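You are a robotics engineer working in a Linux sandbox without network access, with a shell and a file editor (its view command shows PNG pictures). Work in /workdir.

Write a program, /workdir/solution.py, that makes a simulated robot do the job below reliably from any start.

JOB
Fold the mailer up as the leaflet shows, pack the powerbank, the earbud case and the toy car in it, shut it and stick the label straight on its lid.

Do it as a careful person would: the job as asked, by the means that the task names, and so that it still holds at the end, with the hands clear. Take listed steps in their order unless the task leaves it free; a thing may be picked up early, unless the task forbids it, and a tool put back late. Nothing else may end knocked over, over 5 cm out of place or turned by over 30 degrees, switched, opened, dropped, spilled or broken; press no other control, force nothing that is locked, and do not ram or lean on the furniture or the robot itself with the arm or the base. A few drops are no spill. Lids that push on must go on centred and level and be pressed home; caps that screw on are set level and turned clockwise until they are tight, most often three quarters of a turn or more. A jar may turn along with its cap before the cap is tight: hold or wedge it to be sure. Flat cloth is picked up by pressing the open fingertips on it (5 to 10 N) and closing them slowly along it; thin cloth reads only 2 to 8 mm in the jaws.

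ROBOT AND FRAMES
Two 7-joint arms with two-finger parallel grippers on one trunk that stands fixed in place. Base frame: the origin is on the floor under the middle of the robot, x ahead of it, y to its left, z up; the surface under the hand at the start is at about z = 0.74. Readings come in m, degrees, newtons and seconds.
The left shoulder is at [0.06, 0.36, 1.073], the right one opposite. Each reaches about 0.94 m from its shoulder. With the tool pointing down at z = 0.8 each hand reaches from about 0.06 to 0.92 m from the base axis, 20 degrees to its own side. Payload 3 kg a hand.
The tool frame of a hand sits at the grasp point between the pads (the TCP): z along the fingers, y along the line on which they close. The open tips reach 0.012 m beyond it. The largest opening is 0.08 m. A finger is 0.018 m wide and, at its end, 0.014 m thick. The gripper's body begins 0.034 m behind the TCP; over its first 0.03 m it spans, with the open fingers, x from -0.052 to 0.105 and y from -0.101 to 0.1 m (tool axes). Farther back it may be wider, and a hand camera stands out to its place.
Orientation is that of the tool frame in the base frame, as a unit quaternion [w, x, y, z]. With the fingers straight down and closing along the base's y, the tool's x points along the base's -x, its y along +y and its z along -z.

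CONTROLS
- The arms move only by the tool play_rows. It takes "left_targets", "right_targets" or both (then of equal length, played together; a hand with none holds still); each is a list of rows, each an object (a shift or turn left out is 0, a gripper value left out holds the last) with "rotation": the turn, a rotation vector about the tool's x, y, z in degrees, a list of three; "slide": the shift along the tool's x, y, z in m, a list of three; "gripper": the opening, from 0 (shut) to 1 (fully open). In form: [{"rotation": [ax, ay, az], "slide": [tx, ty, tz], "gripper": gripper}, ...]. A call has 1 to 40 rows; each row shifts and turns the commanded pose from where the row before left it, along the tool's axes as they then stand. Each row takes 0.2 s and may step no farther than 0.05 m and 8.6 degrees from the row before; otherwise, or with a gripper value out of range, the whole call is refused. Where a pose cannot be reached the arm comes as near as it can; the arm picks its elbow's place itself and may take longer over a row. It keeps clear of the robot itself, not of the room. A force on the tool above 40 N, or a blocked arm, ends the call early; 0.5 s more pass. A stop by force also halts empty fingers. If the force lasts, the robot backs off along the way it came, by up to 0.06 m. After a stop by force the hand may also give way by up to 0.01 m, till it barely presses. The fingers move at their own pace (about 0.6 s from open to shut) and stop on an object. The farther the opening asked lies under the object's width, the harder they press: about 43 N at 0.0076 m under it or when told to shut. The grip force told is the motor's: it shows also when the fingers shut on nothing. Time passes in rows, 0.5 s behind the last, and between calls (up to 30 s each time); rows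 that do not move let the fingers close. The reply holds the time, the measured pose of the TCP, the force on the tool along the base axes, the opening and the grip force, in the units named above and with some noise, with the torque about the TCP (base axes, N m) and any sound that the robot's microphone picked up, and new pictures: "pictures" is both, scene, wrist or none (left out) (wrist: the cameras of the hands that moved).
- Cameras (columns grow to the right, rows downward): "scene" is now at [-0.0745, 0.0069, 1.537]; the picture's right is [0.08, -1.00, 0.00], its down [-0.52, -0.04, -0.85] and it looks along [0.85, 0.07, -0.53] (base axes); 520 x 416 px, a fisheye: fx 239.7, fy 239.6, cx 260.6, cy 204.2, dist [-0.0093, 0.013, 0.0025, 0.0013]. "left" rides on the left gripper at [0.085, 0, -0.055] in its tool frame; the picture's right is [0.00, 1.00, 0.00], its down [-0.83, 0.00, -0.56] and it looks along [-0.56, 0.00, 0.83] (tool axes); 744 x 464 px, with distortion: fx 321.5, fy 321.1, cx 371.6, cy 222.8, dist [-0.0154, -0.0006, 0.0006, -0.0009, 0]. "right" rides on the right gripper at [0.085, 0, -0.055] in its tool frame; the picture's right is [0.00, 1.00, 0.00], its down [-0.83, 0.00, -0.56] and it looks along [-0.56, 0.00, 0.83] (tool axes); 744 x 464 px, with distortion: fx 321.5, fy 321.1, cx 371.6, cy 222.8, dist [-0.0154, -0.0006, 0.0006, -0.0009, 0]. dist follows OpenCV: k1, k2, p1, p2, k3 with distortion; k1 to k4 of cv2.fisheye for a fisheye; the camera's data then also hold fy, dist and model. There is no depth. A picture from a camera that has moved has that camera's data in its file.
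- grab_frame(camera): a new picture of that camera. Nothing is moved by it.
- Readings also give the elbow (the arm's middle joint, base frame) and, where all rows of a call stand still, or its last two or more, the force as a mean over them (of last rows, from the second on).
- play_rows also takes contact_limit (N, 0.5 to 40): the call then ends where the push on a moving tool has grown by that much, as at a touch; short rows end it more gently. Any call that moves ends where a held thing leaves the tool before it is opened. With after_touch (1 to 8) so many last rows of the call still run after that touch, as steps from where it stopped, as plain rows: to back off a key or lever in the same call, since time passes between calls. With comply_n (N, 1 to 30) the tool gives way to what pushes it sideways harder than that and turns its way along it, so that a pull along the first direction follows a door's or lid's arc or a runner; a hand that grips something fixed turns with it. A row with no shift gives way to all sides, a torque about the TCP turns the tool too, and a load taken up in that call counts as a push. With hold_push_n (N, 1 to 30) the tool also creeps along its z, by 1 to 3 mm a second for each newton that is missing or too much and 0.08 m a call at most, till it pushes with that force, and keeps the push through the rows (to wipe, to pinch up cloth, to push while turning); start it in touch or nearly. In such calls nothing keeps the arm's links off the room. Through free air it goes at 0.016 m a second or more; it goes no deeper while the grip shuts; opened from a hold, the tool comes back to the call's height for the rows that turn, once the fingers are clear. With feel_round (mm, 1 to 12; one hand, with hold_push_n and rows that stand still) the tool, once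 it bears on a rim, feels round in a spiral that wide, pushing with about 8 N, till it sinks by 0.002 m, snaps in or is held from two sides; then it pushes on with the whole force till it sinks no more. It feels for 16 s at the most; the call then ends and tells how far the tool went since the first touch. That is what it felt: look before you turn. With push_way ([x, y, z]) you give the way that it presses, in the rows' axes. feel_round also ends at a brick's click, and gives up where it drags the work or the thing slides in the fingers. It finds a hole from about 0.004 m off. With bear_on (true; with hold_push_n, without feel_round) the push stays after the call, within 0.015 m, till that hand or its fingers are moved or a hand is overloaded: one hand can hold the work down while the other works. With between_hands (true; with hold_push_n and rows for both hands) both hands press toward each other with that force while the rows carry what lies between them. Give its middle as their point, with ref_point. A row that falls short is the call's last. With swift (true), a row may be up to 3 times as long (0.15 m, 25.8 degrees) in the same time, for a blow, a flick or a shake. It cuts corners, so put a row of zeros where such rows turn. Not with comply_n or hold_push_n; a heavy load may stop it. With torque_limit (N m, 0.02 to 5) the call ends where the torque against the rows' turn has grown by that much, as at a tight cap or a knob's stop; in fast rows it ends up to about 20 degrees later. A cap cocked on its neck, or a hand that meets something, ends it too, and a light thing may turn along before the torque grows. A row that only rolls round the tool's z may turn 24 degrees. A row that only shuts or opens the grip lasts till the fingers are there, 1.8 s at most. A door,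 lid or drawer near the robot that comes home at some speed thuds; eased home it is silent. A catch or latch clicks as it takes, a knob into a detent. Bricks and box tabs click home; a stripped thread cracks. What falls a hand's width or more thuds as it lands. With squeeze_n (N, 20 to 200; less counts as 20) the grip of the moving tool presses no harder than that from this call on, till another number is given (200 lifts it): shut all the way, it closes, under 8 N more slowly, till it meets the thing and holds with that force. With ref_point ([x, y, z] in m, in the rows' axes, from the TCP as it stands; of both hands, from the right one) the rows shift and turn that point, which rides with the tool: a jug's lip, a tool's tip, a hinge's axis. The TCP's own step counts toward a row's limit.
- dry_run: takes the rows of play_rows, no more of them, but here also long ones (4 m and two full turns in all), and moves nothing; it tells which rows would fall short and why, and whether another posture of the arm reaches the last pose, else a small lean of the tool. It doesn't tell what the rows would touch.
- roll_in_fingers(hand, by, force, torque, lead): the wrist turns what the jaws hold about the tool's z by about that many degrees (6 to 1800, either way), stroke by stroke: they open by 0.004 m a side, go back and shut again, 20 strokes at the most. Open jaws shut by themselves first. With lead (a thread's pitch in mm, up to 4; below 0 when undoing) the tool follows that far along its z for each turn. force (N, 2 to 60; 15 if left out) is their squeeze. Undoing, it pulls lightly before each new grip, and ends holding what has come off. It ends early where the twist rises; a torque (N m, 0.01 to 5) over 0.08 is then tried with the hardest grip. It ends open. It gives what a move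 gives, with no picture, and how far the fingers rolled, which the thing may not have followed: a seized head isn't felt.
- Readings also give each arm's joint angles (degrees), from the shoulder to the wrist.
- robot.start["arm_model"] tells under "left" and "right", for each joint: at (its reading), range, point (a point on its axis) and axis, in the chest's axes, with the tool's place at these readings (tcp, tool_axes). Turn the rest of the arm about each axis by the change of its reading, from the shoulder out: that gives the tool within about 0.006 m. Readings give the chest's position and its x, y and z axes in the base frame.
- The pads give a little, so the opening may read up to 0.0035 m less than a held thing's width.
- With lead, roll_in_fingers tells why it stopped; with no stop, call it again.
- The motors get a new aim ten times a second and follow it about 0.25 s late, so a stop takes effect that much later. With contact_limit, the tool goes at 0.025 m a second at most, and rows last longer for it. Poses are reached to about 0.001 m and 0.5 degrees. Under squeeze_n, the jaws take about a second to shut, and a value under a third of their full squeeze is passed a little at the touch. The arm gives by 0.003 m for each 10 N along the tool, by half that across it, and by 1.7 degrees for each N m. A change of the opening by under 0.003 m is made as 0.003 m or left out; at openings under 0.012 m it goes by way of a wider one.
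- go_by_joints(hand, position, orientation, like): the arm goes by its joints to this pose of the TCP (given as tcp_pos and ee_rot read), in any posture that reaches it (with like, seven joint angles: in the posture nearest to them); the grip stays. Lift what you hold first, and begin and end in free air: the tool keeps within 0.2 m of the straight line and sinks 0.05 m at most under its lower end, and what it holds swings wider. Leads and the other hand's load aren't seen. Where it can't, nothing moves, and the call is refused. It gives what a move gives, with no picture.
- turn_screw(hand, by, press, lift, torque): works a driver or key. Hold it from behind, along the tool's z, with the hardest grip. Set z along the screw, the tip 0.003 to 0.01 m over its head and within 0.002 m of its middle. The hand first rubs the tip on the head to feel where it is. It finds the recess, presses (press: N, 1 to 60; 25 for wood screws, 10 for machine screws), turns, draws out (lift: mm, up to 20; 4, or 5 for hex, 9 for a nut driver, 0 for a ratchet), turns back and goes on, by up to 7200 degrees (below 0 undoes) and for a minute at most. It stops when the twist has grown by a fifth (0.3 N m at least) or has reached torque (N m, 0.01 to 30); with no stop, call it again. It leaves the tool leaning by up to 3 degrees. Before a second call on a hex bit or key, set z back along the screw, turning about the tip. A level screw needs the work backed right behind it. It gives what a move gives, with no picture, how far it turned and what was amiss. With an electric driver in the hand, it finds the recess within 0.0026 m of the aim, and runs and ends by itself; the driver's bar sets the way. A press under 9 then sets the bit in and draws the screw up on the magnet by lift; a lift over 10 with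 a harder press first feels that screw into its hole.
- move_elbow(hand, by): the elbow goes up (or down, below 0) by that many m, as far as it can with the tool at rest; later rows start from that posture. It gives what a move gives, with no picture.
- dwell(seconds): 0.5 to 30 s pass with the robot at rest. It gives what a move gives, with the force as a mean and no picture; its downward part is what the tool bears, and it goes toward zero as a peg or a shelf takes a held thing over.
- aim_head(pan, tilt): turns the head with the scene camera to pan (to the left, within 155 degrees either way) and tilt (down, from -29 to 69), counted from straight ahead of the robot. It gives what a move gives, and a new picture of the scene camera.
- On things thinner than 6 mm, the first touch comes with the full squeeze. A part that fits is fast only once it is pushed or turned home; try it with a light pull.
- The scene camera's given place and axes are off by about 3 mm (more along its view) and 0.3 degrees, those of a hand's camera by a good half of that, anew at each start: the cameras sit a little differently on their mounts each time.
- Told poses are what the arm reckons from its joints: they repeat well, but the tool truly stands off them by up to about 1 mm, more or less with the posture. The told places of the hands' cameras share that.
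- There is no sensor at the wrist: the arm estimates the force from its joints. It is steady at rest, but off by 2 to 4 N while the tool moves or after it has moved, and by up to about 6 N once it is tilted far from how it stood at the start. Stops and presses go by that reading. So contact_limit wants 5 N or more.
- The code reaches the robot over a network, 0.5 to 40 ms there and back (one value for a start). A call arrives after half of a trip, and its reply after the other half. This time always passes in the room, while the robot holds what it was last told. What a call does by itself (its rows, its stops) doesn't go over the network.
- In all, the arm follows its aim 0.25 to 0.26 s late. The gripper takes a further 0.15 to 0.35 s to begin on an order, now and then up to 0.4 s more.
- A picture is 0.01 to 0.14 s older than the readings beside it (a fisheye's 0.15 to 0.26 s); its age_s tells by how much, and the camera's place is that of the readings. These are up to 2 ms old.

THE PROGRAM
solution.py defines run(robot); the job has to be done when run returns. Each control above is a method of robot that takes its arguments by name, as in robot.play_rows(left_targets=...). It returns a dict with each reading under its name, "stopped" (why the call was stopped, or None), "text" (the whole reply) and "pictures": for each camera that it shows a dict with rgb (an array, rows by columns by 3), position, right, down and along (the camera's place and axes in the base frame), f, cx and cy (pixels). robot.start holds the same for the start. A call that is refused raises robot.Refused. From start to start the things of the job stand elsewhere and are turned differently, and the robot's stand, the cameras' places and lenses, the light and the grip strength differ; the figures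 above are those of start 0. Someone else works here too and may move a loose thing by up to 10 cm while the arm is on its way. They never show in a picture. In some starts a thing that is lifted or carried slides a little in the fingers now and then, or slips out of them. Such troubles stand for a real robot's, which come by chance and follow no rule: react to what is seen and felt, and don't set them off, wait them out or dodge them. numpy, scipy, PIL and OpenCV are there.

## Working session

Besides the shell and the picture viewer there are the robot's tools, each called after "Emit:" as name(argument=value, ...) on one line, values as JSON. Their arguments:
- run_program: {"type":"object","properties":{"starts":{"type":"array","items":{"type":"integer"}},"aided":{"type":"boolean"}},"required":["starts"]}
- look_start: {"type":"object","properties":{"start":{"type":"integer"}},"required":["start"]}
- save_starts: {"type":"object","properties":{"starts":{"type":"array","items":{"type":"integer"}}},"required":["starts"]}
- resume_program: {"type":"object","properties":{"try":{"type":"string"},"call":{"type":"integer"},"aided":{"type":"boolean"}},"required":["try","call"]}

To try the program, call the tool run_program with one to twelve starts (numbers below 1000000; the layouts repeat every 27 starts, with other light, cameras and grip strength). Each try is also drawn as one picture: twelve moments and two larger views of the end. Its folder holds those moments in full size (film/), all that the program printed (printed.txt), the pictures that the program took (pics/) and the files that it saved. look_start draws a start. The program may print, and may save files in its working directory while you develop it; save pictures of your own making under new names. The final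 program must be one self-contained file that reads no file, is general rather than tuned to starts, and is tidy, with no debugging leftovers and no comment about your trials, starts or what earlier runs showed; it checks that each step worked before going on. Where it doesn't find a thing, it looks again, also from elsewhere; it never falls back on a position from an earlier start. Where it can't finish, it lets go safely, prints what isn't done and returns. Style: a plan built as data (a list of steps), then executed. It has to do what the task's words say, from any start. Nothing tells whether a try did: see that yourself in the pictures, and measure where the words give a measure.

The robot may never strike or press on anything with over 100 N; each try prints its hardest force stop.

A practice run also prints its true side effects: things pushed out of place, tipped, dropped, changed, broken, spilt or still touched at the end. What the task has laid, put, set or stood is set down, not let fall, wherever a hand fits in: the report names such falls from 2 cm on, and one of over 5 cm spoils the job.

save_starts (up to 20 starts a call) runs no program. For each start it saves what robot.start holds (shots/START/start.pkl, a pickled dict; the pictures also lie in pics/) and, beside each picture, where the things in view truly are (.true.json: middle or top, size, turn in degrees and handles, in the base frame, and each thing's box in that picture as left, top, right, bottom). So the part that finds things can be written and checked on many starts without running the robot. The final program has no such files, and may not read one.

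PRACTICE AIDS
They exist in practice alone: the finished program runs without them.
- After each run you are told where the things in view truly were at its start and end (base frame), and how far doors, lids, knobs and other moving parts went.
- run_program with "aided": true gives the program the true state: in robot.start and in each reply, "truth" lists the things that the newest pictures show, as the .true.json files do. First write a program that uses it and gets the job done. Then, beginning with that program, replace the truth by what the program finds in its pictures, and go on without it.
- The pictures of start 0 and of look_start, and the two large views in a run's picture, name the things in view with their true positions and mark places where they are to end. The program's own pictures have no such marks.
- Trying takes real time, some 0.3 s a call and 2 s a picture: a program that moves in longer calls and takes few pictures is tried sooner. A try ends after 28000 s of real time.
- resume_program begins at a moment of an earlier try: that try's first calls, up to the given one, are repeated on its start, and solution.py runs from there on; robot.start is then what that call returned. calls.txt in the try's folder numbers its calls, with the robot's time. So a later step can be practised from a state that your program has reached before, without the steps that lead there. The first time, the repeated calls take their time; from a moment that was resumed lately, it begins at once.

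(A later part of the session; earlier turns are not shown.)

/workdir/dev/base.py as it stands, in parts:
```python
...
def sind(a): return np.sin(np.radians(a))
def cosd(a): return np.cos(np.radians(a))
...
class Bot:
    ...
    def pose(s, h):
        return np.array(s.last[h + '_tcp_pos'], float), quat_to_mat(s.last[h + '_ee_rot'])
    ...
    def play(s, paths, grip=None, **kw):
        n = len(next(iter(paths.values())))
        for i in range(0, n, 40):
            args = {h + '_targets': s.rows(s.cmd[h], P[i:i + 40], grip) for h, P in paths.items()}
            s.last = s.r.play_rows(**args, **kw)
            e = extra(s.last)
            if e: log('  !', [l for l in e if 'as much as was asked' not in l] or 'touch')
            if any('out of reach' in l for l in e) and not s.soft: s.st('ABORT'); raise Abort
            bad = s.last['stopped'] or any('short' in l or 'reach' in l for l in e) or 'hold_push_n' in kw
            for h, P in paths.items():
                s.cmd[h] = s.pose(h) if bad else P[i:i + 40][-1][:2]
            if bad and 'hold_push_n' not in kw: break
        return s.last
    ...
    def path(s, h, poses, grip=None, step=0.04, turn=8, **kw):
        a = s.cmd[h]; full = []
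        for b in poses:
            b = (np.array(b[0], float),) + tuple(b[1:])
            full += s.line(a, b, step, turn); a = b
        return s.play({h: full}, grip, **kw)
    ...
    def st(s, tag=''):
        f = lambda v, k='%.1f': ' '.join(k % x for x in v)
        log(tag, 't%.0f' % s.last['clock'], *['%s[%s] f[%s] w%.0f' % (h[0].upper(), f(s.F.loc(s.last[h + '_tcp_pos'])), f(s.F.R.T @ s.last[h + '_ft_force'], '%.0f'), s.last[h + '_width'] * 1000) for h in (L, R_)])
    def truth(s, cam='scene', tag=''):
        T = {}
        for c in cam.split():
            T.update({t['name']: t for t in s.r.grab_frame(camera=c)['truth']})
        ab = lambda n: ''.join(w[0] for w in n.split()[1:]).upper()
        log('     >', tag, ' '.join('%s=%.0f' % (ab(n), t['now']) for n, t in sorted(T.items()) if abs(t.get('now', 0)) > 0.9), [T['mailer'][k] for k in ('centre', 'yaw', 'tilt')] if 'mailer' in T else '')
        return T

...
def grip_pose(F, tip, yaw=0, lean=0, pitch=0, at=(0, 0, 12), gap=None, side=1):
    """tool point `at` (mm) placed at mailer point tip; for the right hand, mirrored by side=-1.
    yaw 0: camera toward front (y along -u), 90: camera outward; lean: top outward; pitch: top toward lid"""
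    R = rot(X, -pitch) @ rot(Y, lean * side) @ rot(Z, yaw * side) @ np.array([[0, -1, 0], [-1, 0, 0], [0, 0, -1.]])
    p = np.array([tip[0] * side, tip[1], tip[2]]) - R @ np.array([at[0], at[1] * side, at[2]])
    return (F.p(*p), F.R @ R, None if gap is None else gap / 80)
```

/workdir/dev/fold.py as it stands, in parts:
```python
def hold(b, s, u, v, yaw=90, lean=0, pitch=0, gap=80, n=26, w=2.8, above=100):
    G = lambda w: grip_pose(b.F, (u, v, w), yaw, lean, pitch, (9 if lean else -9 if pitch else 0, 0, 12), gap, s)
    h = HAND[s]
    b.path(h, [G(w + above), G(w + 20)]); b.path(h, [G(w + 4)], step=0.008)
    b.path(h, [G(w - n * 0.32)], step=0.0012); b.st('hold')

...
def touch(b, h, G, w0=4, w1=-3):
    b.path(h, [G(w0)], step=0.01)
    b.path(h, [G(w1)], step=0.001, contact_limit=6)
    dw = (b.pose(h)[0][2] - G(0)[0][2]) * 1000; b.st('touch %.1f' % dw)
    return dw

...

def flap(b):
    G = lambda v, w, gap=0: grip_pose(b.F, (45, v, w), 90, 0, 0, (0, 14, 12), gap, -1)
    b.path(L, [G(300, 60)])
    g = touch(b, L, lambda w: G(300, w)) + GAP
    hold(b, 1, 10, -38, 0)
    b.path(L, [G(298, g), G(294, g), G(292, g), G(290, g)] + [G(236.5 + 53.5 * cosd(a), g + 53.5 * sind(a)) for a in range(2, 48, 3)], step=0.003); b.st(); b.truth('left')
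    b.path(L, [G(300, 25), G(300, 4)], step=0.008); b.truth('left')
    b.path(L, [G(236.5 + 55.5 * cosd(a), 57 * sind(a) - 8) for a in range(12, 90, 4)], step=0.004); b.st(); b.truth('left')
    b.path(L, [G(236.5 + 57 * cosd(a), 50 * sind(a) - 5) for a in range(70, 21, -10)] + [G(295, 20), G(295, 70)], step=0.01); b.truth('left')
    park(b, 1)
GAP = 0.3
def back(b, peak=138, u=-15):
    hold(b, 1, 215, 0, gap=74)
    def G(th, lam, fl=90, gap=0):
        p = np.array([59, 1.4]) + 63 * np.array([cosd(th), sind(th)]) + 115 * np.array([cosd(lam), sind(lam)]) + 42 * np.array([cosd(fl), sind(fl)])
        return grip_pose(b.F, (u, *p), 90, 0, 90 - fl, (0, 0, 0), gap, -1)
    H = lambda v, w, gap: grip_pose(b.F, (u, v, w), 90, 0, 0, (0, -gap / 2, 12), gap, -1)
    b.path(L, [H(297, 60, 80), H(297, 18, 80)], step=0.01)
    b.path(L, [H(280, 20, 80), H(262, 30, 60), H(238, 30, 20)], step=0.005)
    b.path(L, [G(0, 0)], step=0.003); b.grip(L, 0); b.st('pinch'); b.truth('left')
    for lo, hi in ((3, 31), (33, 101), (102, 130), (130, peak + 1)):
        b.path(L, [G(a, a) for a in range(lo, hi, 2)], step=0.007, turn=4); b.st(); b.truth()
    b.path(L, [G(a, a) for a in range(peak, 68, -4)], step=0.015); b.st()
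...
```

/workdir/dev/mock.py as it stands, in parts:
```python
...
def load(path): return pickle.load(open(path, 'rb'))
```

View /workdir/start0/pics/000_scene.png

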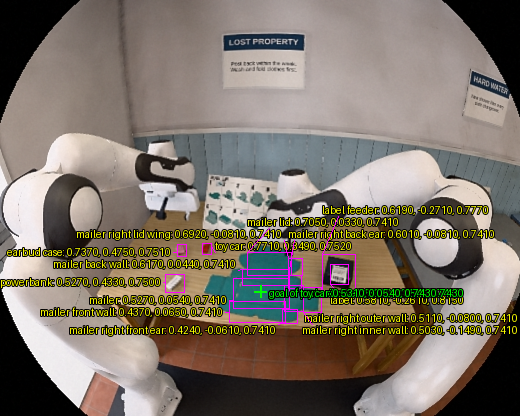

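```bash
cd /workdir && cat dev/mock.py && cat dev/mrun.py && cat dev/arm.py && cat dev/vis.py
```

```text
"""My own rough model of the job, built from measurements; only for designing motions."""
import numpy as np, mujoco, cv2, copy, pickle
from scipy.spatial.transform import Rotation as Rot
from scipy.spatial import ConvexHull
TZ = 0.74
def prism(poly, z0=-1.4, z1=1.4): return [(x, y, z) for x, y in poly for z in (z0, z1)]
def rect(a, b, c, d): return [(a, c), (b, c), (b, d), (a, d)]
def box(x0, x1, y0, y1, z0, z1): return prism(rect(x0, x1, y0, y1), z0, z1)
def cyl(r, z0, z1, x=0, y=0): return prism([(x + r * np.cos(a), y + r * np.sin(a)) for a in np.arange(12) * np.pi / 6], z0, z1)
WING = [(0, 4), (14, 8), (27, 14), (38, 23), (47, 34), (52, 44), (54, 53), (54, 90), (0, 108)]
def panels():
    P = [('base', None, (0, 0), None, [rect(-94.5, 94.5, -59, 59)] + [r for s in (1, -1) for r in (rect(s * 99.5, s * 103, -59, 59), rect(s * 94.5, s * 99.5, -18, 18), rect(s * 94.5, s * 99.5, 44, 59), rect(s * 94.5, s * 99.5, -44, -59))], 0)]
    for n, t in (('front', -1), ('back', 1)):
        P.append((n + ' wall', 'base', (0, 59 * t), (t, 0, 0), [rect(-100, 100, 0, 63 * t)], 200))
        for m, s in (('right', 1), ('left', -1)):
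            P.append((f'{m} {n} ear', n + ' wall', (100 * s, 0), (0, -s, 0), [[(s * a, t * b) for a, b in [(0, 3), (55, 3), (55, 44.5), (30, 57.5), (0, 60)]]], 57))
    P.append(('lid', 'back wall', (0, 63), (1, 0, 0), [rect(-92, 92, 0, 114.5)], 184))
    P.append(('tuck flap', 'lid', (0, 114.5), (1, 0, 0), [[(-87, 0), (87, 0), (87, 37), (81, 51), (67, 57), (-67, 57), (-81, 51), (-87, 37)]], 174))
    for m, s in (('right', 1), ('left', -1)):
        P.append((m + ' lid wing', 'lid', (92 * s, 0), (0, -s, 0), [[(s * a, b) for a, b in WING]], 104))
        P.append((m + ' outer wall', 'base', (103 * s, 0), (0, -s, 0), [rect(0, 63 * s, -60.5, 60.5)], 121))
        P.append((m + ' wall top', m + ' outer wall', (63 * s, 0), (0, -s, 0), [rect(0, 7 * s, -56, 56)], 118))
        P.append((m + ' inner wall', m + ' wall top', (7 * s, 0), (0, -s, 0), [[(0, -56), (61 * s, -53), (61 * s, 53), (0, 56)]], 112))
    return P
HAND = {'body': [(x * a, y * b, z) for a, b, z in ((20, 100, -34), (31, 101, -75), (31, 95, -100)) for x in (1, -1) for y in (1, -1)],
        'block': box(-52, -28, -16, 16, -80, -45), 'cam': box(70, 110, -22, 22, -90, -48), 'mount': box(25, 80, -20, 20, -105, -80),
        'link7': cyl(45, -260, -100), 'bump': box(-25, 25, -85, 0, -150, -115)}
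TIP = [(x * a, y, z) for a, y, z in ((9, 0, -5.5), (9, 0, 10), (7.5, 0, 12), (7, 13, 12), (8.5, 13, 10), (9, 14, -5.5)) for x in (1, -1)]
TIP = box(-9, 9, 0, 14, -5.5, 12)
FING = [(x * a, y, z) for a, y, z in ((9, 2, -5.5), (9, 14, -5.5), (10, 24, -22), (10, 26, -34), (10, 2, -34)) for x in (1, -1)]
f3 = lambda v: ' '.join('%.6g' % x for x in np.ravel(v))
def wq(R): x, y, z, w = Rot.from_matrix(R).as_quat(); return np.array([w, x, y, z])
def qm(q): return Rot.from_quat([q[1], q[2], q[3], q[0]]).as_matrix()

class Mock:
    class Refused(Exception): pass
    def __init__(s, pose=(0.47, 0.0, -90), my=0.24 / 200, ty=13.6, keep=0.572, cap=65, mu_tip=0.8, mu_card=0.4, mu_table=0.42, items=(), latch=True, edge=0.09):
        s.my, s.ty, s.keep, s.cap, s.use_latch = my, ty, keep, cap, latch
        meshes = []; s.shapes = {}
        def geom(name, pts, col, **a):
            pts = np.array(pts, float) / 1000; s.shapes[name] = (pts, col)
            meshes.append(f'<mesh name="{name}" vertex="{f3(pts)}"/>')
            lo, hi = pts.min(0), pts.max(0)
            isbox = len(pts) == 8 and all(len(set(pts[:, k])) == 2 for k in range(3))
            shape = f'type="box" pos="{f3((lo + hi) / 2)}" size="{f3((hi - lo) / 2)}"' if isbox else f'type="mesh" mesh="{name}"'
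            return f'<geom name="{name}" {shape} ' + ' '.join(f'{k}="{v}"' for k, v in a.items()) + '/>'
        s.P = P = panels()
        def body(n):
            _, par, o, ax, polys, _ = next(p for p in P if p[0] == n)
            x = f'<body name="{n}" pos="{f3([pose[0], pose[1], TZ + .0014])}" euler="0 0 {pose[2]}"><freejoint/>' if par is None else \
                f'<body name="{n}" pos="{f3([o[0] / 1000, o[1] / 1000, 0])}"><joint name="{n}" axis="{f3(ax)}" damping="0.004" armature="2e-5" range="-100 178" frictionloss="0.002"/>'
            col = (150, 170, 40) if 'ear' in n else (170, 130, 60) if 'wing' in n or 'flap' in n else (110, 170, 90) if 'inner' in n else (150, 140, 30)
            for i, p in enumerate(polys): x += geom(f'{n}#{i}', prism(p), col, density=170, friction=mu_card)
            return x + ''.join(body(p[0]) for p in P if p[1] == n) + '</body>'
        world = body('base'); acts = eqs = ''
        for n, c, yaw, size in items:
            a, b, h = np.array(size) / 2
            world += f'<body name="{n}" pos="{f3([c[0], c[1], TZ + h / 1000])}" euler="0 0 {yaw}"><freejoint/>' + geom(n + '#', box(-a, a, -b, b, -h, h), (120, 120, 240), mass=0.06, friction=.5) + '</body>'
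        for h, y in (('left', .36), ('right', -.36)):
            at = f'pos="0.5 {y} 1.05" quat="0 0 1 0"'; H = h[0].upper(); col = (235, 235, 235) if h == 'left' else (190, 215, 245)
            world += f'<body name="{h}m" mocap="true" {at}><site name="{h}m"/></body><body name="{h}" {at} gravcomp="1"><joint name="{h}" type="free"/><site name="{h}"/><inertial pos="0 0 0" mass="2" diaginertia=".01 .01 .01"/>'
            for n, pts in HAND.items(): world += geom(f'{H}.{n}', pts, col, friction=.4, mass=0)
            for k in (0, 1):
                world += f'<body name="{h}f{k}" euler="0 0 {180 * k}" gravcomp="1"><joint name="{h}f{k}" type="slide" axis="0 1 0" range="0 0.04" solreflimit="0.004 1" solimplimit="0.99 0.999 0.001" damping="100" armature="1"/>' + \
                    geom(f'{H}.tip{k}', TIP, (60, 60, 60), friction=mu_tip, mass=.01, condim=4) + geom(f'{H}.fing{k}', FING, col, friction=.5, mass=.01) + '</body>'
            world += '</body>'
            for g, kp in zip(np.eye(6), (4500, 4500, 3100, 34, 34, 34)): acts += f'<position site="{h}" refsite="{h}m" gear="{f3(g)}" kp="{kp}"/>'
            acts += f'<position name="{h}g" joint="{h}f0" kp="22000" forcerange="-86 86"/>'
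            eqs += f'<joint joint1="{h}f0" joint2="{h}f1" solref="0.004 1"/>'
        for m, sg in (('right', 1), ('left', -1)):
            eqs += f'<connect name="{m}latch" body1="{m} inner wall" body2="base" anchor="{sg * 0.063} 0 0" active="false" solref="0.01 1"/>'
        table = geom('table', box((pose[0] - edge) * 1000, 1100, -700, 700, 700, 740), (150, 185, 210), friction=mu_table)
        xml = f'''<mujoco><option timestep="0.002" iterations="30" tolerance="1e-7" integrator="implicitfast" cone="elliptic" impratio="10"/><default><geom solref="0.005 1" solimp="0.97 0.995 0.0005"/></default>
        <asset>{''.join(meshes)}</asset><worldbody>{table}{world}</worldbody><equality>{eqs}</equality><actuator>{acts}</actuator>
        <contact><exclude body1="leftf0" body2="leftf1"/><exclude body1="rightf0" body2="rightf1"/></contact></mujoco>'''
        s.m = m = mujoco.MjModel.from_xml_string(xml); s.d = d = mujoco.MjData(m)
        s.cmd, s.g, s.gnow, s.bear = {}, {}, {}, {}
        for h in ('left', 'right'):
            a = m.joint(h).dofadr[0]; m.dof_damping[a:a + 3] = 150; m.dof_damping[a + 3:a + 6] = 1
            for k in (0, 1): d.joint(f'{h}f{k}').qpos = .04
            s.g[h] = s.gnow[h] = .04; d.actuator(h + 'g').ctrl = .04
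            i = m.body(h + 'm').mocapid[0]; s.cmd[h] = (d.mocap_pos[i].copy(), qm(d.mocap_quat[i]))
        s.H = [p[0] for p in P[1:]]; s.len = np.array([p[5] for p in P[1:]], float)
        s.jid = np.array([m.joint(n).id for n in s.H]); s.qa = m.jnt_qposadr[s.jid]
        s.rest = np.zeros(len(s.H)); s.peak = np.zeros(len(s.H))
        s.gname = [m.geom(i).name for i in range(m.ngeom)]
        s.bid = {h: m.body(h).id for h in ('left', 'right')}
        s.ghand = np.array([{'L.': 1, 'R.': 2}.get(n[:2], 0) for n in s.gname])
        s.film = []; s.notes = {}; s.tag = ''; s.sound = False; s.peakf = {}
        s.tick(); s.start = s.reply(); s.start['truth'] = s.truth()
    def angles(s): return dict(zip(s.H, np.degrees(s.d.qpos[s.qa])))
    def set_fold(s, **kw):
        for n, (ang, rest, peak) in kw.items():
            for i, k in enumerate(s.H):
                if n.replace('_', ' ') in k and (n != 'lid' or k == 'lid'): s.d.qpos[s.qa[i]] = np.radians(ang); s.rest[i] = rest; s.peak[i] = peak
    def tick(s):
        m, d = s.m, s.d
        q = np.degrees(d.qpos[s.qa]); s.peak = np.maximum(s.peak, np.abs(q))
        back = np.minimum(s.ty + (1 - s.keep) * np.maximum(s.peak - s.ty, 0), s.cap)
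        s.rest = np.clip(s.rest, q - back, q + back)
        m.qpos_spring[s.qa] = np.radians(s.rest); m.jnt_stiffness[s.jid] = s.my * s.len / np.radians(back)
        for k, h in enumerate(('left', 'right')):
            s.gnow[h] += np.clip(s.g[h] - s.gnow[h], -.00067, .00067); d.ctrl[7 * k + 6] = s.gnow[h] - (0.004 if s.gnow[h] <= 0 else 0)
        mujoco.mj_step(m, d, 5)
    def forces(s, note=False):
        F = np.zeros((3, 3)); f = np.zeros(6); d = s.d
        g = d.contact.geom; hh = s.ghand[g]
        for i in np.nonzero(hh.any(1))[0]:
            mujoco.mj_contactForce(s.m, d, i, f); w = f[:3] @ d.contact.frame[i].reshape(3, 3)
            F[hh[i, 0]] -= w; F[hh[i, 1]] += w
            if note and f[0] > 0.05:
                k = tuple(sorted(s.gname[j].split('#')[0].rstrip('01') for j in g[i])); s.notes[k] = max(s.notes.get(k, 0), f[0])
        return {'left': F[1], 'right': F[2]}
    def latches(s):
        for n, sg in (('right', 1), ('left', -1)):
            e = s.m.equality(n + 'latch').id
            if s.d.eq_active[e] or not s.use_latch: continue
            b, w = s.d.body('base'), s.d.body(n + ' inner wall')
            p = b.xmat.reshape(3, 3).T @ (w.xpos + w.xmat.reshape(3, 3) @ [sg * .063, 0, 0] - b.xpos)
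            if abs(p[0] - sg * .0965) < .002 and p[2] < .0015:
                s.m.eq_data[e, 3:6] = [sg * .096, 0, 0]; s.d.eq_active[e] = 1; s.sound = True
    def aim(s, h, p, R):
        i = 0 if h == 'left' else 1
        s.d.mocap_pos[i] = p; mujoco.mju_mat2Quat(s.d.mocap_quat[i], np.ascontiguousarray(R).ravel()); s.cmd[h] = (p, R)
    def pose(s, h): return s.d.xpos[s.bid[h]].copy(), s.d.xmat[s.bid[h]].reshape(3, 3).copy()
    def settle(s, t, push={}):
        for i in range(int(t * 100)): s.beat(push)
    def beat(s, push={}):
        s.tick(); n = int(round(s.d.time * 100))
        if n % 2 == 0 or not hasattr(s, 'F'): s.F = s.forces(n % 10 == 0); s.latches()
        if n % 20 == 0: s.film.append((s.d.time, s.tag, s.d.qpos.copy()))
        for h, (nn, way) in {**s.bear, **push}.items():
            p, R = s.cmd[h]; z = R @ way; s.aim(h, p + z * np.clip((nn + s.F[h] @ z) * 0.0015, -.016, .016) * .01, R)
        for h in s.F: s.peakf[h] = max(s.peakf.get(h, 0), np.linalg.norm(s.F[h]))
    def reply(s, stopped=None):
        r = {'stopped': stopped, 'text': (stopped or '') + ('\nsound: a click' if s.sound else ''), 'clock': s.d.time, 'pictures': {}}; F = s.forces(); s.sound = False
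        r['text'] = r['text'].strip() or 'clock'
        for h in ('left', 'right'):
            p, R = s.pose(h)
            r.update({h + '_tcp_pos': p.tolist(), h + '_ee_rot': wq(R).tolist(), h + '_ft_force': F[h].tolist(), h + '_width': 2 * s.d.joint(h + 'f0').qpos[0], h + '_grip_force': -s.d.actuator(h + 'g').force[0] / 2})
        return r
    def play_rows(s, left_targets=None, right_targets=None, contact_limit=None, hold_push_n=None, bear_on=False, squeeze_n=None, pictures=None, push_way=None):
        T = {h: t for h, t in (('left', left_targets), ('right', right_targets)) if t}
        n = len(next(iter(T.values()))); assert 1 <= n <= 40 and all(len(t) == n for t in T.values())
        for h, t in T.items():
            s.bear.pop(h, None)
            for r in t: assert np.linalg.norm(r.get('slide', 0)) <= .05 and np.linalg.norm(r.get('rotation', 0)) <= 8.6 and 0 <= r.get('gripper', 0) <= 1, r
            if squeeze_n: s.m.actuator(h + 'g').forcerange[0] = -2 * np.clip(squeeze_n, 20, 43)
        push = {h: (hold_push_n, np.array(push_way or [0, 0, 1.])) for h in T} if hold_push_n else {}
        F0 = s.forces(); stop = None
        for i in range(n):
            D = {h: (s.cmd[h][1] @ np.array(t[i].get('slide', [0, 0, 0]), float), np.radians(t[i].get('rotation', [0, 0, 0]))) for h, t in T.items()}
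            k = 20
            if contact_limit: k = max(k, int(max(np.linalg.norm(x[0]) for x in D.values()) / .025 * 100))
            for h, t in T.items():
                if 'gripper' in t[i]:
                    if np.linalg.norm(D[h][0]) < 1e-7 and np.linalg.norm(D[h][1]) < 1e-7: k = max(k, int(abs(t[i]['gripper'] * .04 - s.gnow[h]) / .00067) + 10)
                    s.g[h] = t[i]['gripper'] * .04
            dR = {h: Rot.from_rotvec(D[h][1] / k).as_matrix() for h in T}
            for j in range(k):
                for h in T: s.aim(h, s.cmd[h][0] + D[h][0] / k, s.cmd[h][1] @ dR[h])
                s.beat(push)
                for h in T:
                    if np.linalg.norm(s.F[h]) > 40: stop = f'stopped in row {i + 1} ({h} hand): force over 40 N'
                    elif contact_limit and np.linalg.norm(D[h][0]) > 1e-7 and -(s.F[h] - F0[h]) @ D[h][0] / np.linalg.norm(D[h][0]) > contact_limit: stop = f'stopped in row {i + 1} ({h} hand): the force on the tool changed by as much as was asked'
                if stop: break
            if stop: break
        if stop and '40 N' in stop:
            s.bear = {}
            for h in T: s.aim(h, *s.pose(h))
        s.settle(1.0 if push else 0.5, {} if stop else push)
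        if bear_on and not stop: s.bear.update(push)
        return s.reply(stop)
    def dwell(s, seconds): s.settle(seconds); return s.reply()
    def go_by_joints(s, hand, position, orientation, like=None):
        p, R = s.cmd[hand]; rv = Rot.from_matrix(R.T @ qm(orientation)).as_rotvec(); s.bear.pop(hand, None)
        for t in np.linspace(0, 1, 200): s.aim(hand, p + (np.array(position) - p) * t, R @ Rot.from_rotvec(rv * t).as_matrix()); s.beat()
        return s.dwell(.5)
    def truth(s):
        b = s.d.body('base'); R = b.xmat.reshape(3, 3)
        return [{'name': 'mailer', 'centre': b.xpos.round(4).tolist(), 'yaw': round(float(np.degrees(np.arctan2(R[1, 0], R[0, 0]))), 1), 'tilt': round(float(np.degrees(np.arccos(min(1, R[2, 2])))))}] + [{'name': 'mailer ' + n, 'now': round(float(a), 1)} for n, a in s.angles().items()]
    def grab_frame(s, camera): return {'truth': s.truth(), 'pictures': {}, 'text': '', 'stopped': None}
    def gap(s):
        """least distance between the two hands over the film since the last report"""
        d = mujoco.MjData(s.m); best = (1, '')
        for t, tag, q in s.film[getattr(s, 'seen', 0)::2]:
            d.qpos[:] = q; mujoco.mj_kinematics(s.m, d)
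            for i in np.nonzero(s.ghand == 1)[0]:
                for j in np.nonzero(s.ghand == 2)[0]:
                    if np.linalg.norm(d.geom_xpos[i] - d.geom_xpos[j]) < s.m.geom_rbound[i] + s.m.geom_rbound[j] + .06:
                        best = min(best, (mujoco.mj_geomDistance(s.m, d, i, j, .1, None), f'{s.gname[i]}-{s.gname[j]}@{t:.1f}'))
        s.seen = len(s.film); return '%.0f %s' % (best[0] * 1000, best[1])
    def arms(s):
        import arm
        d = mujoco.MjData(s.m); out = {'lim': (999, ''), 'arm': (9, ''), 'err': (0, '')}
        if not hasattr(s, 'Q'): s.Q = {h: arm.HOME[h].copy() for h in s.bid}
        for t, tag, q in s.film[getattr(s, 'seen', 0)::2]:
            d.qpos[:] = q; mujoco.mj_kinematics(s.m, d); C = {}
            for h, b in s.bid.items():
                s.Q[h], e = arm.ik(h, d.xpos[b], d.xmat[b].reshape(3, 3), s.Q[h]); mg = arm.margin(s.Q[h])
                out['lim'] = min(out['lim'], (round(mg.min()), f'{h[0]}J{mg.argmin() + 1}={s.Q[h][mg.argmin()]:.0f}@{t:.1f}')); out['err'] = max(out['err'], (round(e * 1000), f'{h[0]}@{t:.1f}'))
                C[h] = arm.spheres(h, s.Q[h])
            g, nm = arm.gap(C['left'], C['right']); out['arm'] = min(out['arm'], (round(float(g), 3), f'{nm}@{t:.1f}'))
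        return str(out)
    def report(s):
        x = ' '.join(f'{a}|{b}:{f:.1f}' for (a, b), f in s.notes.items()) + ' peak ' + str({h[0]: round(float(f)) for h, f in s.peakf.items()}) + '\n    ' + s.arms() + ' gap ' + s.gap(); s.notes = {}; s.peakf = {}; return x
    def draw(s, q=None, az=-20, el=35, size=(400, 320), scale=900, at=None, hide=()):
        d = mujoco.MjData(s.m); d.qpos[:] = s.d.qpos if q is None else q; mujoco.mj_kinematics(s.m, d)
        a, e = np.radians([az, el]); fw = np.array([np.cos(a) * np.cos(e), np.sin(a) * np.cos(e), -np.sin(e)]); rt = np.array([np.sin(a), -np.cos(a), 0]); C = np.stack([rt, np.cross(fw, rt), fw])
        c = d.body('base').xpos + d.body('base').xmat.reshape(3, 3) @ (np.array(at if at is not None else [0, 30, 70]) / 1000)
        W, H = size; im = np.full((H, W, 3), 250, np.uint8); zb = np.full((H, W), 1e9, np.float32)
        if not hasattr(s, 'faces'):
            s.faces = {}
            for n, (pts, col) in s.shapes.items():
                eq = np.unique(ConvexHull(pts).equations.round(6), axis=0); s.faces[n] = [(e[:3], pts[np.abs(pts @ e[:3] + e[3]) < 2e-5]) for e in eq]
        for n, (pts, col) in s.shapes.items():
            if any(k in n for k in hide): continue
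            b = s.m.geom(n).bodyid[0]; R = C @ d.xmat[b].reshape(3, 3); o = C @ (d.xpos[b] - c)
            for nr, v in s.faces[n]:
                nr = R @ nr
                if nr[2] > -0.02: continue
                v = (v @ R.T + o) * scale + [W / 2, H / 2, 0]
                x0, y0 = np.maximum(v[:, :2].min(0).astype(int) - 1, 0); x1, y1 = np.minimum(v[:, :2].max(0).astype(int) + 2, (W, H))
                if x1 <= x0 or y1 <= y0: continue
                poly = cv2.convexHull(((v[:, :2] - [x0, y0]) * 16).astype(np.int32)); mk = np.zeros((y1 - y0, x1 - x0), np.uint8)
                cv2.fillConvexPoly(mk, poly, 1, 8, 4); cv2.polylines(mk, [poly], True, 2, 1, 8, 4)
                z = v[0, 2] - (nr[0] * (np.arange(x0, x1)[None] - v[0, 0]) + nr[1] * (np.arange(y0, y1)[:, None] - v[0, 1])) / nr[2]; z = np.clip(z, v[:, 2].min(), v[:, 2].max())
                ok = (mk > 0) & (z < zb[y0:y1, x0:x1]); zb[y0:y1, x0:x1][ok] = z[ok]
                sh = np.array(col) * (0.6 + 0.4 * abs(nr @ [.35, .6, .72])); sub = im[y0:y1, x0:x1]; sub[ok] = sh; sub[ok & (mk == 2)] = sh * .5
        return im
    def strip(s, path, t0=0, t1=1e9, n=12, cols=4, views=({},), tag=None, **kw):
        F = [f for f in s.film if t0 <= f[0] <= t1 and (tag is None or tag in f[1])]; ims = []
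        for i in np.linspace(0, len(F) - 1, n).astype(int):
            col = [s.draw(F[i][2], **{**kw, **v}) for v in views]; cv2.putText(col[0], '%.1f %s' % F[i][:2], (4, 14), 0, .45, (0, 0, 200), 1); ims.append(np.vstack(col))
        ims += [ims[0] * 0] * (-len(ims) % cols)
        cv2.imwrite(path, np.vstack([np.hstack(ims[i:i + cols]) for i in range(0, len(ims), cols)]))
    def save(s, path): pickle.dump(s, open(path, 'wb'))
def load(path): return pickle.load(open(path, 'rb'))
"""python3 dev/mrun.py from|- step[,step] [k=v ...]"""
import sys,time,os; sys.path.insert(0,'dev')
import base, mock, pickle
base.log=print
from base import *
exec(open('dev/fold.py').read())
kw={a.split('=')[0]:eval(a.split('=',1)[1]) for a in sys.argv[3:]}
view=kw.pop('view',{})
os.makedirs('/tmp/ck',exist_ok=True)
if sys.argv[1]=='-':
    r=mock.Mock(**kw); b=Bot(r); b.F=Fr(kw.get('pose',[0.47,0]),-90)
else:
    b=pickle.load(open(f'/tmp/ck/{sys.argv[1]}.pkl','rb')); r=b.r
t0=r.d.time
for n in sys.argv[2].split(';'):
    print('==',n); r.tag=n.split('(')[0]; t=time.time()
    T=r.truth()[0]; b.F=Fr(T['centre'],T['yaw'])
    eval(n if '(' in n else n+'(b)'); print('   ',r.report(),'%.0fs'%(time.time()-t))
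    pickle.dump(b,open(f'/tmp/ck/{r.tag}.pkl','wb'))
r.strip('v/a.png',**{'t0':t0+3,'n':16,'scale':750,'size':(400,300),**view})
import numpy as np, pickle
from scipy.spatial.transform import Rotation as Rot
AM = pickle.load(open('/workdir/shots/0/start.pkl', 'rb'))['arm_model']
CH = np.array([0, 0, 1.0728]); RANGE = np.array(AM['left']['range'])
M = {h: {k: np.array(v, float) for k, v in a.items()} for h, a in AM.items()}
HOME = {h: np.array([0, -15, 0, 130, 0, 65, 0.]) for h in M}
def rod(a, t):
    K = np.array([[0, -a[2], a[1]], [a[2], 0, -a[0]], [-a[1], a[0], 0]]); return np.eye(3) + np.sin(t) * K + (1 - np.cos(t)) * K @ K
def fk(h, q):
    m = M[h]; R = np.eye(3); t = CH.copy(); P = []; A = []
    for p, a, d in zip(m['point'], m['axis'], np.radians(q - m['at'])):
        P.append(R @ p + t); A.append(R @ a); S = rod(a / np.linalg.norm(a), d); t = t + R @ (p - S @ p); R = R @ S
    return R @ m['tcp'] + t, R @ m['tool_axes'].T, np.array(P), np.array(A)
def margin(q): return np.minimum(q - RANGE[:, 0], RANGE[:, 1] - q)
def ik(h, p, R, q, n=30):
    q = q.copy()
    for i in range(n):
        a, S, P, A = fk(h, q); e = np.r_[p - a, Rot.from_matrix(R @ S.T).as_rotvec() * .2]
        if i > 1 and np.linalg.norm(e) < 3e-4: break
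        J = np.vstack([np.cross(A, a - P).T, A.T * .2]); Ji = J.T @ np.linalg.inv(J @ J.T + 1e-4 * np.eye(6))
        mg = margin(q); z = np.sign(RANGE.mean(1) - q) * np.maximum(0, 25 - mg) * .004; z[2] -= np.radians(q[2]) * .03
        dq = Ji @ e + (z - Ji @ (J @ z)) * (i < 3); q = np.clip(q + np.degrees(dq) / max(1, np.abs(dq).max() / .3), RANGE[:, 0], RANGE[:, 1])
    return q, np.linalg.norm(e)
def spheres(h, q):
    p, R, P, A = fk(h, q); S = []
    def seg(n, a, b, r, k): S.extend((n, a + (b - a) * t, r) for t in np.linspace(0, 1, k))
    T = lambda *x: p + R @ np.array(x) / 1000
    seg('upper', P[1], P[3], .065, 5); seg('fore', P[3], P[4], .06, 8); seg('wrist', P[4] - A[5] * .06, P[4] + A[5] * .06, .055, 3)
    seg('l6', P[4], T(0, 0, -207), .05, 3); seg('l7', T(0, 0, -130), T(0, 0, -240), .047, 4)
    seg('body', T(0, -70, -66), T(0, 70, -66), .036, 7); seg('cam', T(88, 0, -69), T(60, 0, -90), .028, 2); seg('block', T(-34, 0, -62), T(-34, 0, -62), .022, 1); seg('bump', T(0, -58, -132), T(0, -58, -132), .03, 1)
    return S
def gap(a, b):
    D = np.linalg.norm(np.array([x[1] for x in a])[:, None] - np.array([x[1] for x in b]), axis=2) - np.array([x[2] for x in a])[:, None] - np.array([x[2] for x in b])
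    i, j = np.unravel_index(D.argmin(), D.shape); return D[i, j], a[i][0] + '-' + b[j][0]
import numpy as np, cv2, pickle, json
def project(pic, P):
    P = np.asarray(P, float)
    d = P - pic['position']
    x, y, z = d @ np.asarray(pic['right']), d @ np.asarray(pic['down']), d @ np.asarray(pic['along'])
    k = pic['dist']
    if pic['model'] == 'fisheye':
        r = np.hypot(x, y) + 1e-12
        t = np.arctan2(r, z); t2 = t * t
        s = t * (1 + t2 * (k[0] + t2 * (k[1] + t2 * (k[2] + t2 * k[3])))) / r
        a, b = x * s, y * s
    else:
        z = np.maximum(z, 1e-4)
        x, y = x / z, y / z
        r2 = np.minimum(x * x + y * y, 4)
        s = 1 + r2 * (k[0] + r2 * (k[1] + r2 * k[4]))
        a = x * s + 2 * k[2] * x * y + k[3] * (r2 + 2 * x * x)
        b = y * s + k[2] * (r2 + 2 * y * y) + 2 * k[3] * x * y
    return np.stack([pic['f'] * a + pic['cx'], pic['fy'] * b + pic['cy']], -1)
def ortho(pic, c, yaw, z, ur, vr, res):
    u = np.array([np.cos(np.radians(yaw)), np.sin(np.radians(yaw)), 0]); v = np.array([-u[1], u[0], 0])
    U, V = np.meshgrid(np.arange(ur[0], ur[1], res), np.arange(vr[1], vr[0], -res))
    P = np.array([c[0], c[1], z]) + U[..., None] * u + V[..., None] * v
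    m = project(pic, P).astype(np.float32)
    return cv2.remap(np.ascontiguousarray(pic['rgb']), m[..., 0], m[..., 1], cv2.INTER_CUBIC)
def loadpic(path):
    p = json.load(open(path.replace('.png', '.json')))
    p['rgb'] = cv2.imread(path)[..., ::-1].copy()
    for k in ('position', 'right', 'down', 'along', 'dist'): p[k] = np.array(p[k])
    return p
```

```bash
cd /workdir && cat start0/pics/000_scene.true.json 2>/dev/null | head -c 6000; ls start0/pics shots/25 shots/25/pics runs/021_start25 runs/021_start25/*; ./last 250
```

```text
runs/021_start25/calls.txt
runs/021_start25/film.png
runs/021_start25/log.txt
runs/021_start25/printed.txt
runs/021_start25/solution.py

runs/021_start25:
calls.txt
film
film.png
log.txt
pics
printed.txt
solution.py

runs/021_start25/film:
00_0s.png
01_14s.png
02_19s.png
03_28s.png
04_38s.png
05_47s.png
06_64s.png
07_70s.png
08_88s.png
09_96s.png
10_101s.png
11_108s.png

runs/021_start25/pics:
000_left.json
000_left.png
000_right.json
000_right.png
000_scene.json
000_scene.png
001_scene.json
001_scene.png
012_scene.json
012_scene.png
014_scene.json
014_scene.png
015_scene.json
015_scene.png
023_scene.json
023_scene.png
025_scene.json
025_scene.png
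028_scene.json
028_scene.png
038_left.json
038_left.png
041_left.json
041_left.png
044_left.json
044_left.png
046_left.json
046_left.png
049_scene.json
049_scene.png
059_left.json
059_left.png
062_scene.json
062_scene.png
065_scene.json
065_scene.png
067_scene.json
067_scene.png
069_scene.json
069_scene.png
074_left.json
074_left.png
075_scene.json
075_scene.png

shots/25:
pics
start.pkl

shots/25/pics:
000_left.json
000_left.png
000_left.true.json
000_right.json
000_right.png
000_right.true.json
000_scene.json
000_scene.png
000_scene.true.json

start0/pics:
000_left.json
000_left.png
000_right.json
000_right.png
000_scene.json
000_scene.png
/workdir/runs/021_start25
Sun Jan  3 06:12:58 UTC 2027
== front1
     >   [[0.426, 0.036, 0.741], -91.0, 0]
hold t11 L[-68.0 83.8 16.3] f[-1 -6 20] w80 R[269.8 -20.5 254.7] f[-0 -0 -1] w80
 t19 L[-68.0 87.2 16.5] f[0 3 17] w80 R[20.4 -99.0 63.1] f[2 -7 6] w79
     >  FW=63 [[0.43, 0.035, 0.741], -90.0, 0]
     >  FW=26 [[0.43, 0.035, 0.742], -90.0, 0]
== front2
     >  FW=26 [[0.43, 0.035, 0.742], -90.0, 0]
hold t28 L[-42.4 200.4 15.8] f[-1 -8 17] w80 R[16.4 -147.3 24.7] f[0 -0 -0] w80
 t35 L[-42.3 202.1 15.8] f[0 -3 15] w80 R[19.8 -36.0 47.8] f[3 -5 5] w79
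     >  FW=138 LFE=-3 RFE=-3 [[0.431, 0.036, 0.742], -90.0, 0]
     >  FW=71 LFE=-1 [[0.432, 0.036, 0.742], -90.0, 0]
== flap
     >  RFE=-1 [[0.431, 0.036, 0.742], -90.0, 0]
  ! touch
touch -0.1 t48 L[-45.4 313.4 11.9] f[0 -1 0] w0 R[270.8 -20.7 162.1] f[-0 -1 -0] w80
hold t54 L[-45.3 313.2 12.2] f[1 -0 -0] w0 R[10.1 -38.5 15.2] f[6 -5 21] w80
  ! ['stopped in row 16 (right hand): the force on the tool passed its limit at 46 N (the readings are from after the stop); the commanded pose is now the measured one']
 t57 L[-46.6 302.8 39.9] f[1 2 -2] w0 R[9.8 -38.7 15.4] f[-1 -0 2] w80
     >  FW=71 LFE=-1 RFE=-1 TF=1 [[0.427, 0.036, 0.741], -90.0, 0]
     >  FW=71 LFE=-1 RFE=-1 TF=1 [[0.427, 0.036, 0.742], -90.0, 0]
 t64 L[-45.3 253.1 62.0] f[1 1 -1] w0 R[9.7 -38.8 15.4] f[-1 -1 0] w80
     >  FW=71 LFE=-1 RFE=-1 TF=1 [[0.428, 0.036, 0.742], -90.0, 0]
     >  FW=71 LFE=-1 RFE=-1 TF=1 [[0.428, 0.036, 0.742], -90.0, 0]
== back
     >  RFE=-1 TF=1 [[0.428, 0.036, 0.742], -90.0, 0]
hold t77 L[-45.1 312.4 82.2] f[1 0 0] w0 R[214.2 1.1 15.1] f[1 -0 3] w74
pinch t85 L[15.6 237.2 44.1] f[1 -0 -2] w0 R[214.1 1.0 15.1] f[1 -0 3] w74
     >  RFE=-1 [[0.428, 0.037, 0.742], -90.0, 0]
 t88 L[14.9 215.0 129.8] f[1 -0 -1] w0 R[214.0 1.0 15.1] f[1 -0 4] w74
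     >  RFE=-1 [[0.428, 0.037, 0.742], -90.0, 0]
 t96 L[15.1 31.5 220.5] f[0 1 -1] w0 R[214.0 1.0 15.1] f[0 -0 4] w74
     >  FW=71 LFE=-1 RFE=-1 [[0.428, 0.037, 0.742], -90.0, 0]
 t100 L[15.1 -50.1 185.0] f[-1 -1 -1] w0 R[214.0 1.0 15.1] f[1 0 3] w74
     >  FW=71 LFE=-1 RFE=-1 [[0.428, 0.037, 0.742], -90.0, 0]
 t101 L[15.2 -72.7 163.5] f[1 -1 -1] w0 R[214.0 1.0 15.1] f[1 -0 3] w74
     >  FW=71 LFE=-1 RFE=-1 [[0.428, 0.037, 0.742], -90.0, 0]
 t105 L[15.3 120.9 210.9] f[1 -1 0] w0 R[214.0 0.9 15.1] f[0 -1 4] w74
     >  FW=71 RFE=-1 [[0.428, 0.037, 0.742], -90.0, 0]
```

```bash
cd /workdir && ls runs/003_start0/pics runs/004_start2/pics runs/005_start2/pics; cat shots/25/pics/000_scene.true.json | python3 -c "
import json,sys
for t in json.load(sys.stdin): print(t)" | cut -c1-420
```

```text
runs/003_start0/pics:
000_left.json
000_left.png
000_right.json
000_right.png
000_scene.json
000_scene.png
003_left.json
003_left.png
006_left.json
006_left.png
008_left.json
008_left.png
010_left.json
010_left.png
013_right.json
013_right.png

runs/004_start2/pics:
000_left.json
000_left.png
000_right.json
000_right.png
000_scene.json
000_scene.png
005_left.json
005_left.png
007_left.json
007_left.png
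010_left.json
010_left.png
030_right.json
030_right.png
033_right.json
033_right.png
035_right.json
035_right.png
037_right.json
037_right.png
039_right.json
039_right.png
041_right.json
041_right.png
044_right.json
044_right.png
047_right.json
047_right.png

runs/005_start2/pics:
000_left.json
000_left.png
000_right.json
000_right.png
000_scene.json
000_scene.png
024_right.json
024_right.png
026_right.json
026_right.png
028_right.json
028_right.png
030_right.json
030_right.png
032_right.json
032_right.png
035_right.json
035_right.png
037_right.json
037_right.png
040_right.json
040_right.png
time_s
things
```

```bash
cd /workdir && cat shots/25/pics/000_scene.true.json | python3 -c "
import json,sys
for t in json.load(sys.stdin)['things']: print(t)" | cut -c1-520; python3 -c "
import cv2,numpy as np
ims=[cv2.imread('runs/003_start0/pics/%s.png'%n) for n in ('003_left','006_left','008_left','010_left')]
cv2.imwrite('v/b.png',np.vstack([np.hstack(ims[:2]),np.hstack(ims[2:])]))"
```

```text
{'name': 'mailer', 'centre': [0.426, 0.036, 0.741], 'size': [0.206, 0.118, 0.003], 'yaw': -91.0, 'tilt': 0, 'foot_top_z': [0.74, 0.743], 'box': [233, 237, 289, 265]}
{'name': 'powerbank', 'centre': [0.518, 0.45, 0.75], 'size': [0.078, 0.036, 0.021], 'yaw': 143.0, 'tilt': 0, 'foot_top_z': [0.74, 0.761], 'box': [159, 216, 178, 232]}
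{'name': 'mailer inside', 'top': [0.43, 0.036, 0.743], 'size': [0.162, 0.091], 'yaw': -91.0}
{'name': 'earbud case', 'centre': [0.543, 0.284, 0.751], 'size': [0.058, 0.044, 0.023], 'yaw': 46.0, 'tilt': 0, 'foot_top_z': [0.74, 0.763], 'box': [199, 215, 213, 229]}
{'name': 'toy car', 'centre': [0.377, 0.463, 0.752], 'size': [0.07, 0.03, 0.024], 'yaw': 3.0, 'tilt': 0, 'foot_top_z': [0.74, 0.763], 'box': [150, 243, 162, 259]}
{'name': 'label', 'centre': [0.57, -0.261, 0.815], 'size': [0.062, 0.086, 0.0], 'yaw': -58.0, 'tilt': 0, 'foot_top_z': [0.814, 0.816], 'box': [324, 205, 349, 224]}
{'name': 'mailer lid', 'centre': [0.605, 0.033, 0.741], 'moves': 'turns', 'axis': [-0.02, -1.0, 0.0], 'pivot': [0.548, 0.034, 0.741], 'now': -0.0, 'shut_open': [90.0, 0.0], 'box': [243, 205, 287, 227]}
{'name': 'mailer back wall', 'centre': [0.516, 0.035, 0.741], 'moves': 'turns', 'axis': [-0.02, -1.0, 0.0], 'pivot': [0.485, 0.035, 0.741], 'now': -0.0, 'shut_open': [90.0, 0.0], 'box': [239, 225, 289, 240]}
{'name': 'mailer right lid wing', 'centre': [0.604, -0.082, 0.741], 'handles': [[0.616, -0.105, 0.741]], 'moves': 'turns', 'axis': [-1.0, 0.02, 0.0], 'pivot': [0.602, -0.059, 0.741], 'now': 0.0, 'shut_open': [90.0, 0.0], 'box': [286, 209, 299, 227]}
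{'name': 'mailer right back ear', 'centre': [0.513, -0.092, 0.741], 'handles': [[0.509, -0.112, 0.741]], 'moves': 'turns', 'axis': [-1.0, 0.02, 0.0], 'pivot': [0.515, -0.065, 0.741], 'now': 0.0, 'shut_open': [90.0, 0.0], 'box': [289, 228, 302, 241]}
{'name': 'mailer tuck flap', 'centre': [0.691, 0.032, 0.741], 'handles': [[0.711, 0.031, 0.741]], 'moves': 'turns', 'axis': [-0.02, -1.0, 0.0], 'pivot': [0.662, 0.032, 0.741], 'now': -0.0, 'shut_open': [90.0, 0.0], 'box': [248, 197, 286, 208]}
{'name': 'mailer left lid wing', 'centre': [0.608, 0.148, 0.741], 'handles': [[0.62, 0.171, 0.741]], 'moves': 'turns', 'axis': [1.0, -0.02, 0.0], 'pivot': [0.605, 0.125, 0.741], 'now': 0.0, 'shut_open': [90.0, 0.0], 'box': [232, 207, 245, 225]}
{'name': 'mailer left back ear', 'centre': [0.517, 0.161, 0.741], 'handles': [[0.513, 0.181, 0.741]], 'moves': 'turns', 'axis': [1.0, -0.02, 0.0], 'pivot': [0.519, 0.134, 0.741], 'now': 0.0, 'shut_open': [90.0, 0.0], 'box': [225, 225, 240, 236]}
{'name': 'mailer right outer wall', 'centre': [0.424, -0.099, 0.741], 'moves': 'turns', 'axis': [-1.0, 0.02, 0.0], 'pivot': [0.424, -0.067, 0.741], 'now': -0.0, 'shut_open': [90.0, 0.0], 'box': [288, 239, 306, 268]}
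{'name': 'mailer right wall top', 'centre': [0.423, -0.134, 0.741], 'moves': 'turns', 'axis': [-1.0, 0.02, 0.0], 'pivot': [0.423, -0.13, 0.741], 'now': 0.0, 'shut_open': [90.0, 0.0]}
{'name': 'label feeder', 'centre': [0.604, -0.24, 0.777], 'size': [0.12, 0.118, 0.075], 'yaw': -58.0, 'tilt': 0, 'foot_top_z': [0.74, 0.815], 'box': [310, 195, 349, 232]}
```

View /workdir/v/b.png

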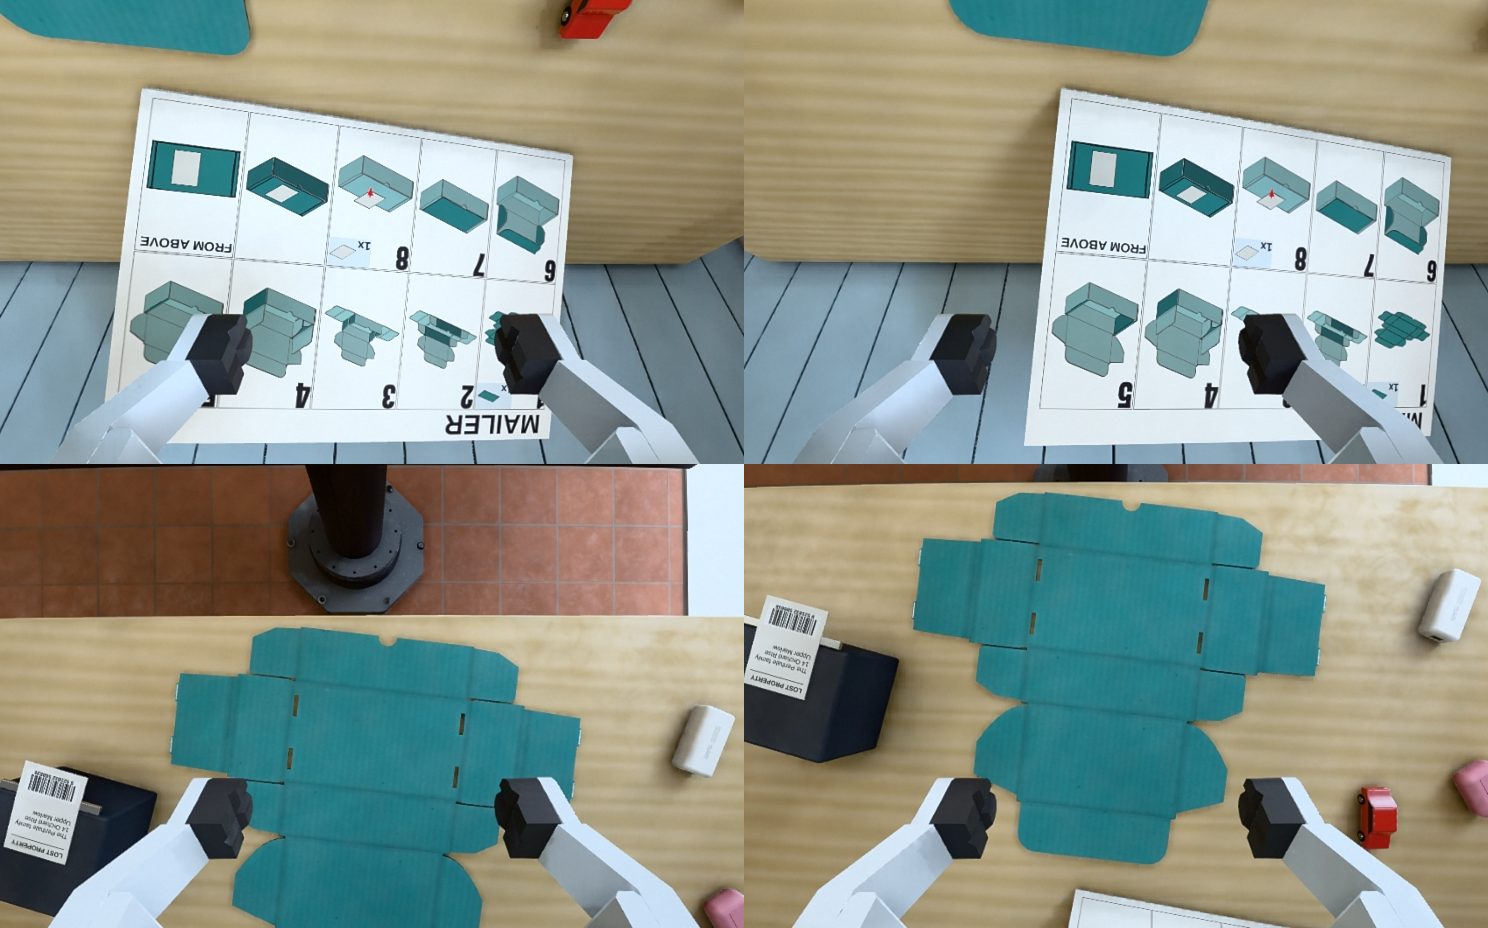

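```bash
cd /workdir && sed -n 20,40p runs/021_start25/calls.txt | cut -c1-150
python3 - <<'E'
import re
s=open('dev/base.py').read()
s=s.replace("""            if bad and 'hold_push_n' not in kw: break""","""            if s.last['stopped']: s.cmd = {h: s.pose(h) for h in s.cmd}
            if bad and 'hold_push_n' not in kw: break""")
open('dev/base.py','w').write(s)
s=open('dev/fold.py').read()
s=s[:s.index('def flap')]+'''GAP = 0.3
def back1(b, lap=2.5):
    G = lambda v, w, gap=0: grip_pose(b.F, (30, v, w), 90, 0, 0, (0, 14, 12), gap, -1)
    b.path(L, [G(300, 60)])
    g = touch(b, L, lambda w: G(300, w)) + GAP
    b.path(L, [G(300, 3)], step=0.003)
    hold(b, 1, 20, -30, 0, n=20)
    b.path(L, [G(297, g), G(295, g), G(293.5 - lap, g)], step=0.002); b.st('lap')
    r = lambda a: 234.5 - lap - min(a / 15, 1) * 1.2
    b.path(L, [G(59 + r(a) * cosd(a), g + r(a) * sind(a)) for a in [.5, 1, 2, *range(4, 45, 2)]], step=0.01); b.st(); b.truth('left scene')
    b.path(L, [G(59 + (236 + (44 - a) * .3) * cosd(a), 234 * sind(a)) for a in range(40, 5, -5)], step=0.02); b.st(); b.truth('scene')
'''
open('dev/fold.py','w').write(s)
E
dev/mk "back1"
```

```text
20 38.0 s grab_frame
21 40.5 s play_rows
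22 41.8 s play_rows
23 41.8 s grab_frame
24 43.5 s play_rows
25 45.2 s play_rows
26 47.5 s play_rows
27 50.0 s play_rows
28 50.9 s play_rows
29 53.6 s play_rows
30 57.3 s play_rows
31 57.3 s grab_frame
32 58.9 s play_rows
33 58.9 s grab_frame
34 64.0 s play_rows
35 64.0 s grab_frame
36 66.9 s play_rows
37 66.9 s grab_frame
38 69.7 s play_rows
39 69.7 s grab_frame
40 72.8 s play_rows
```

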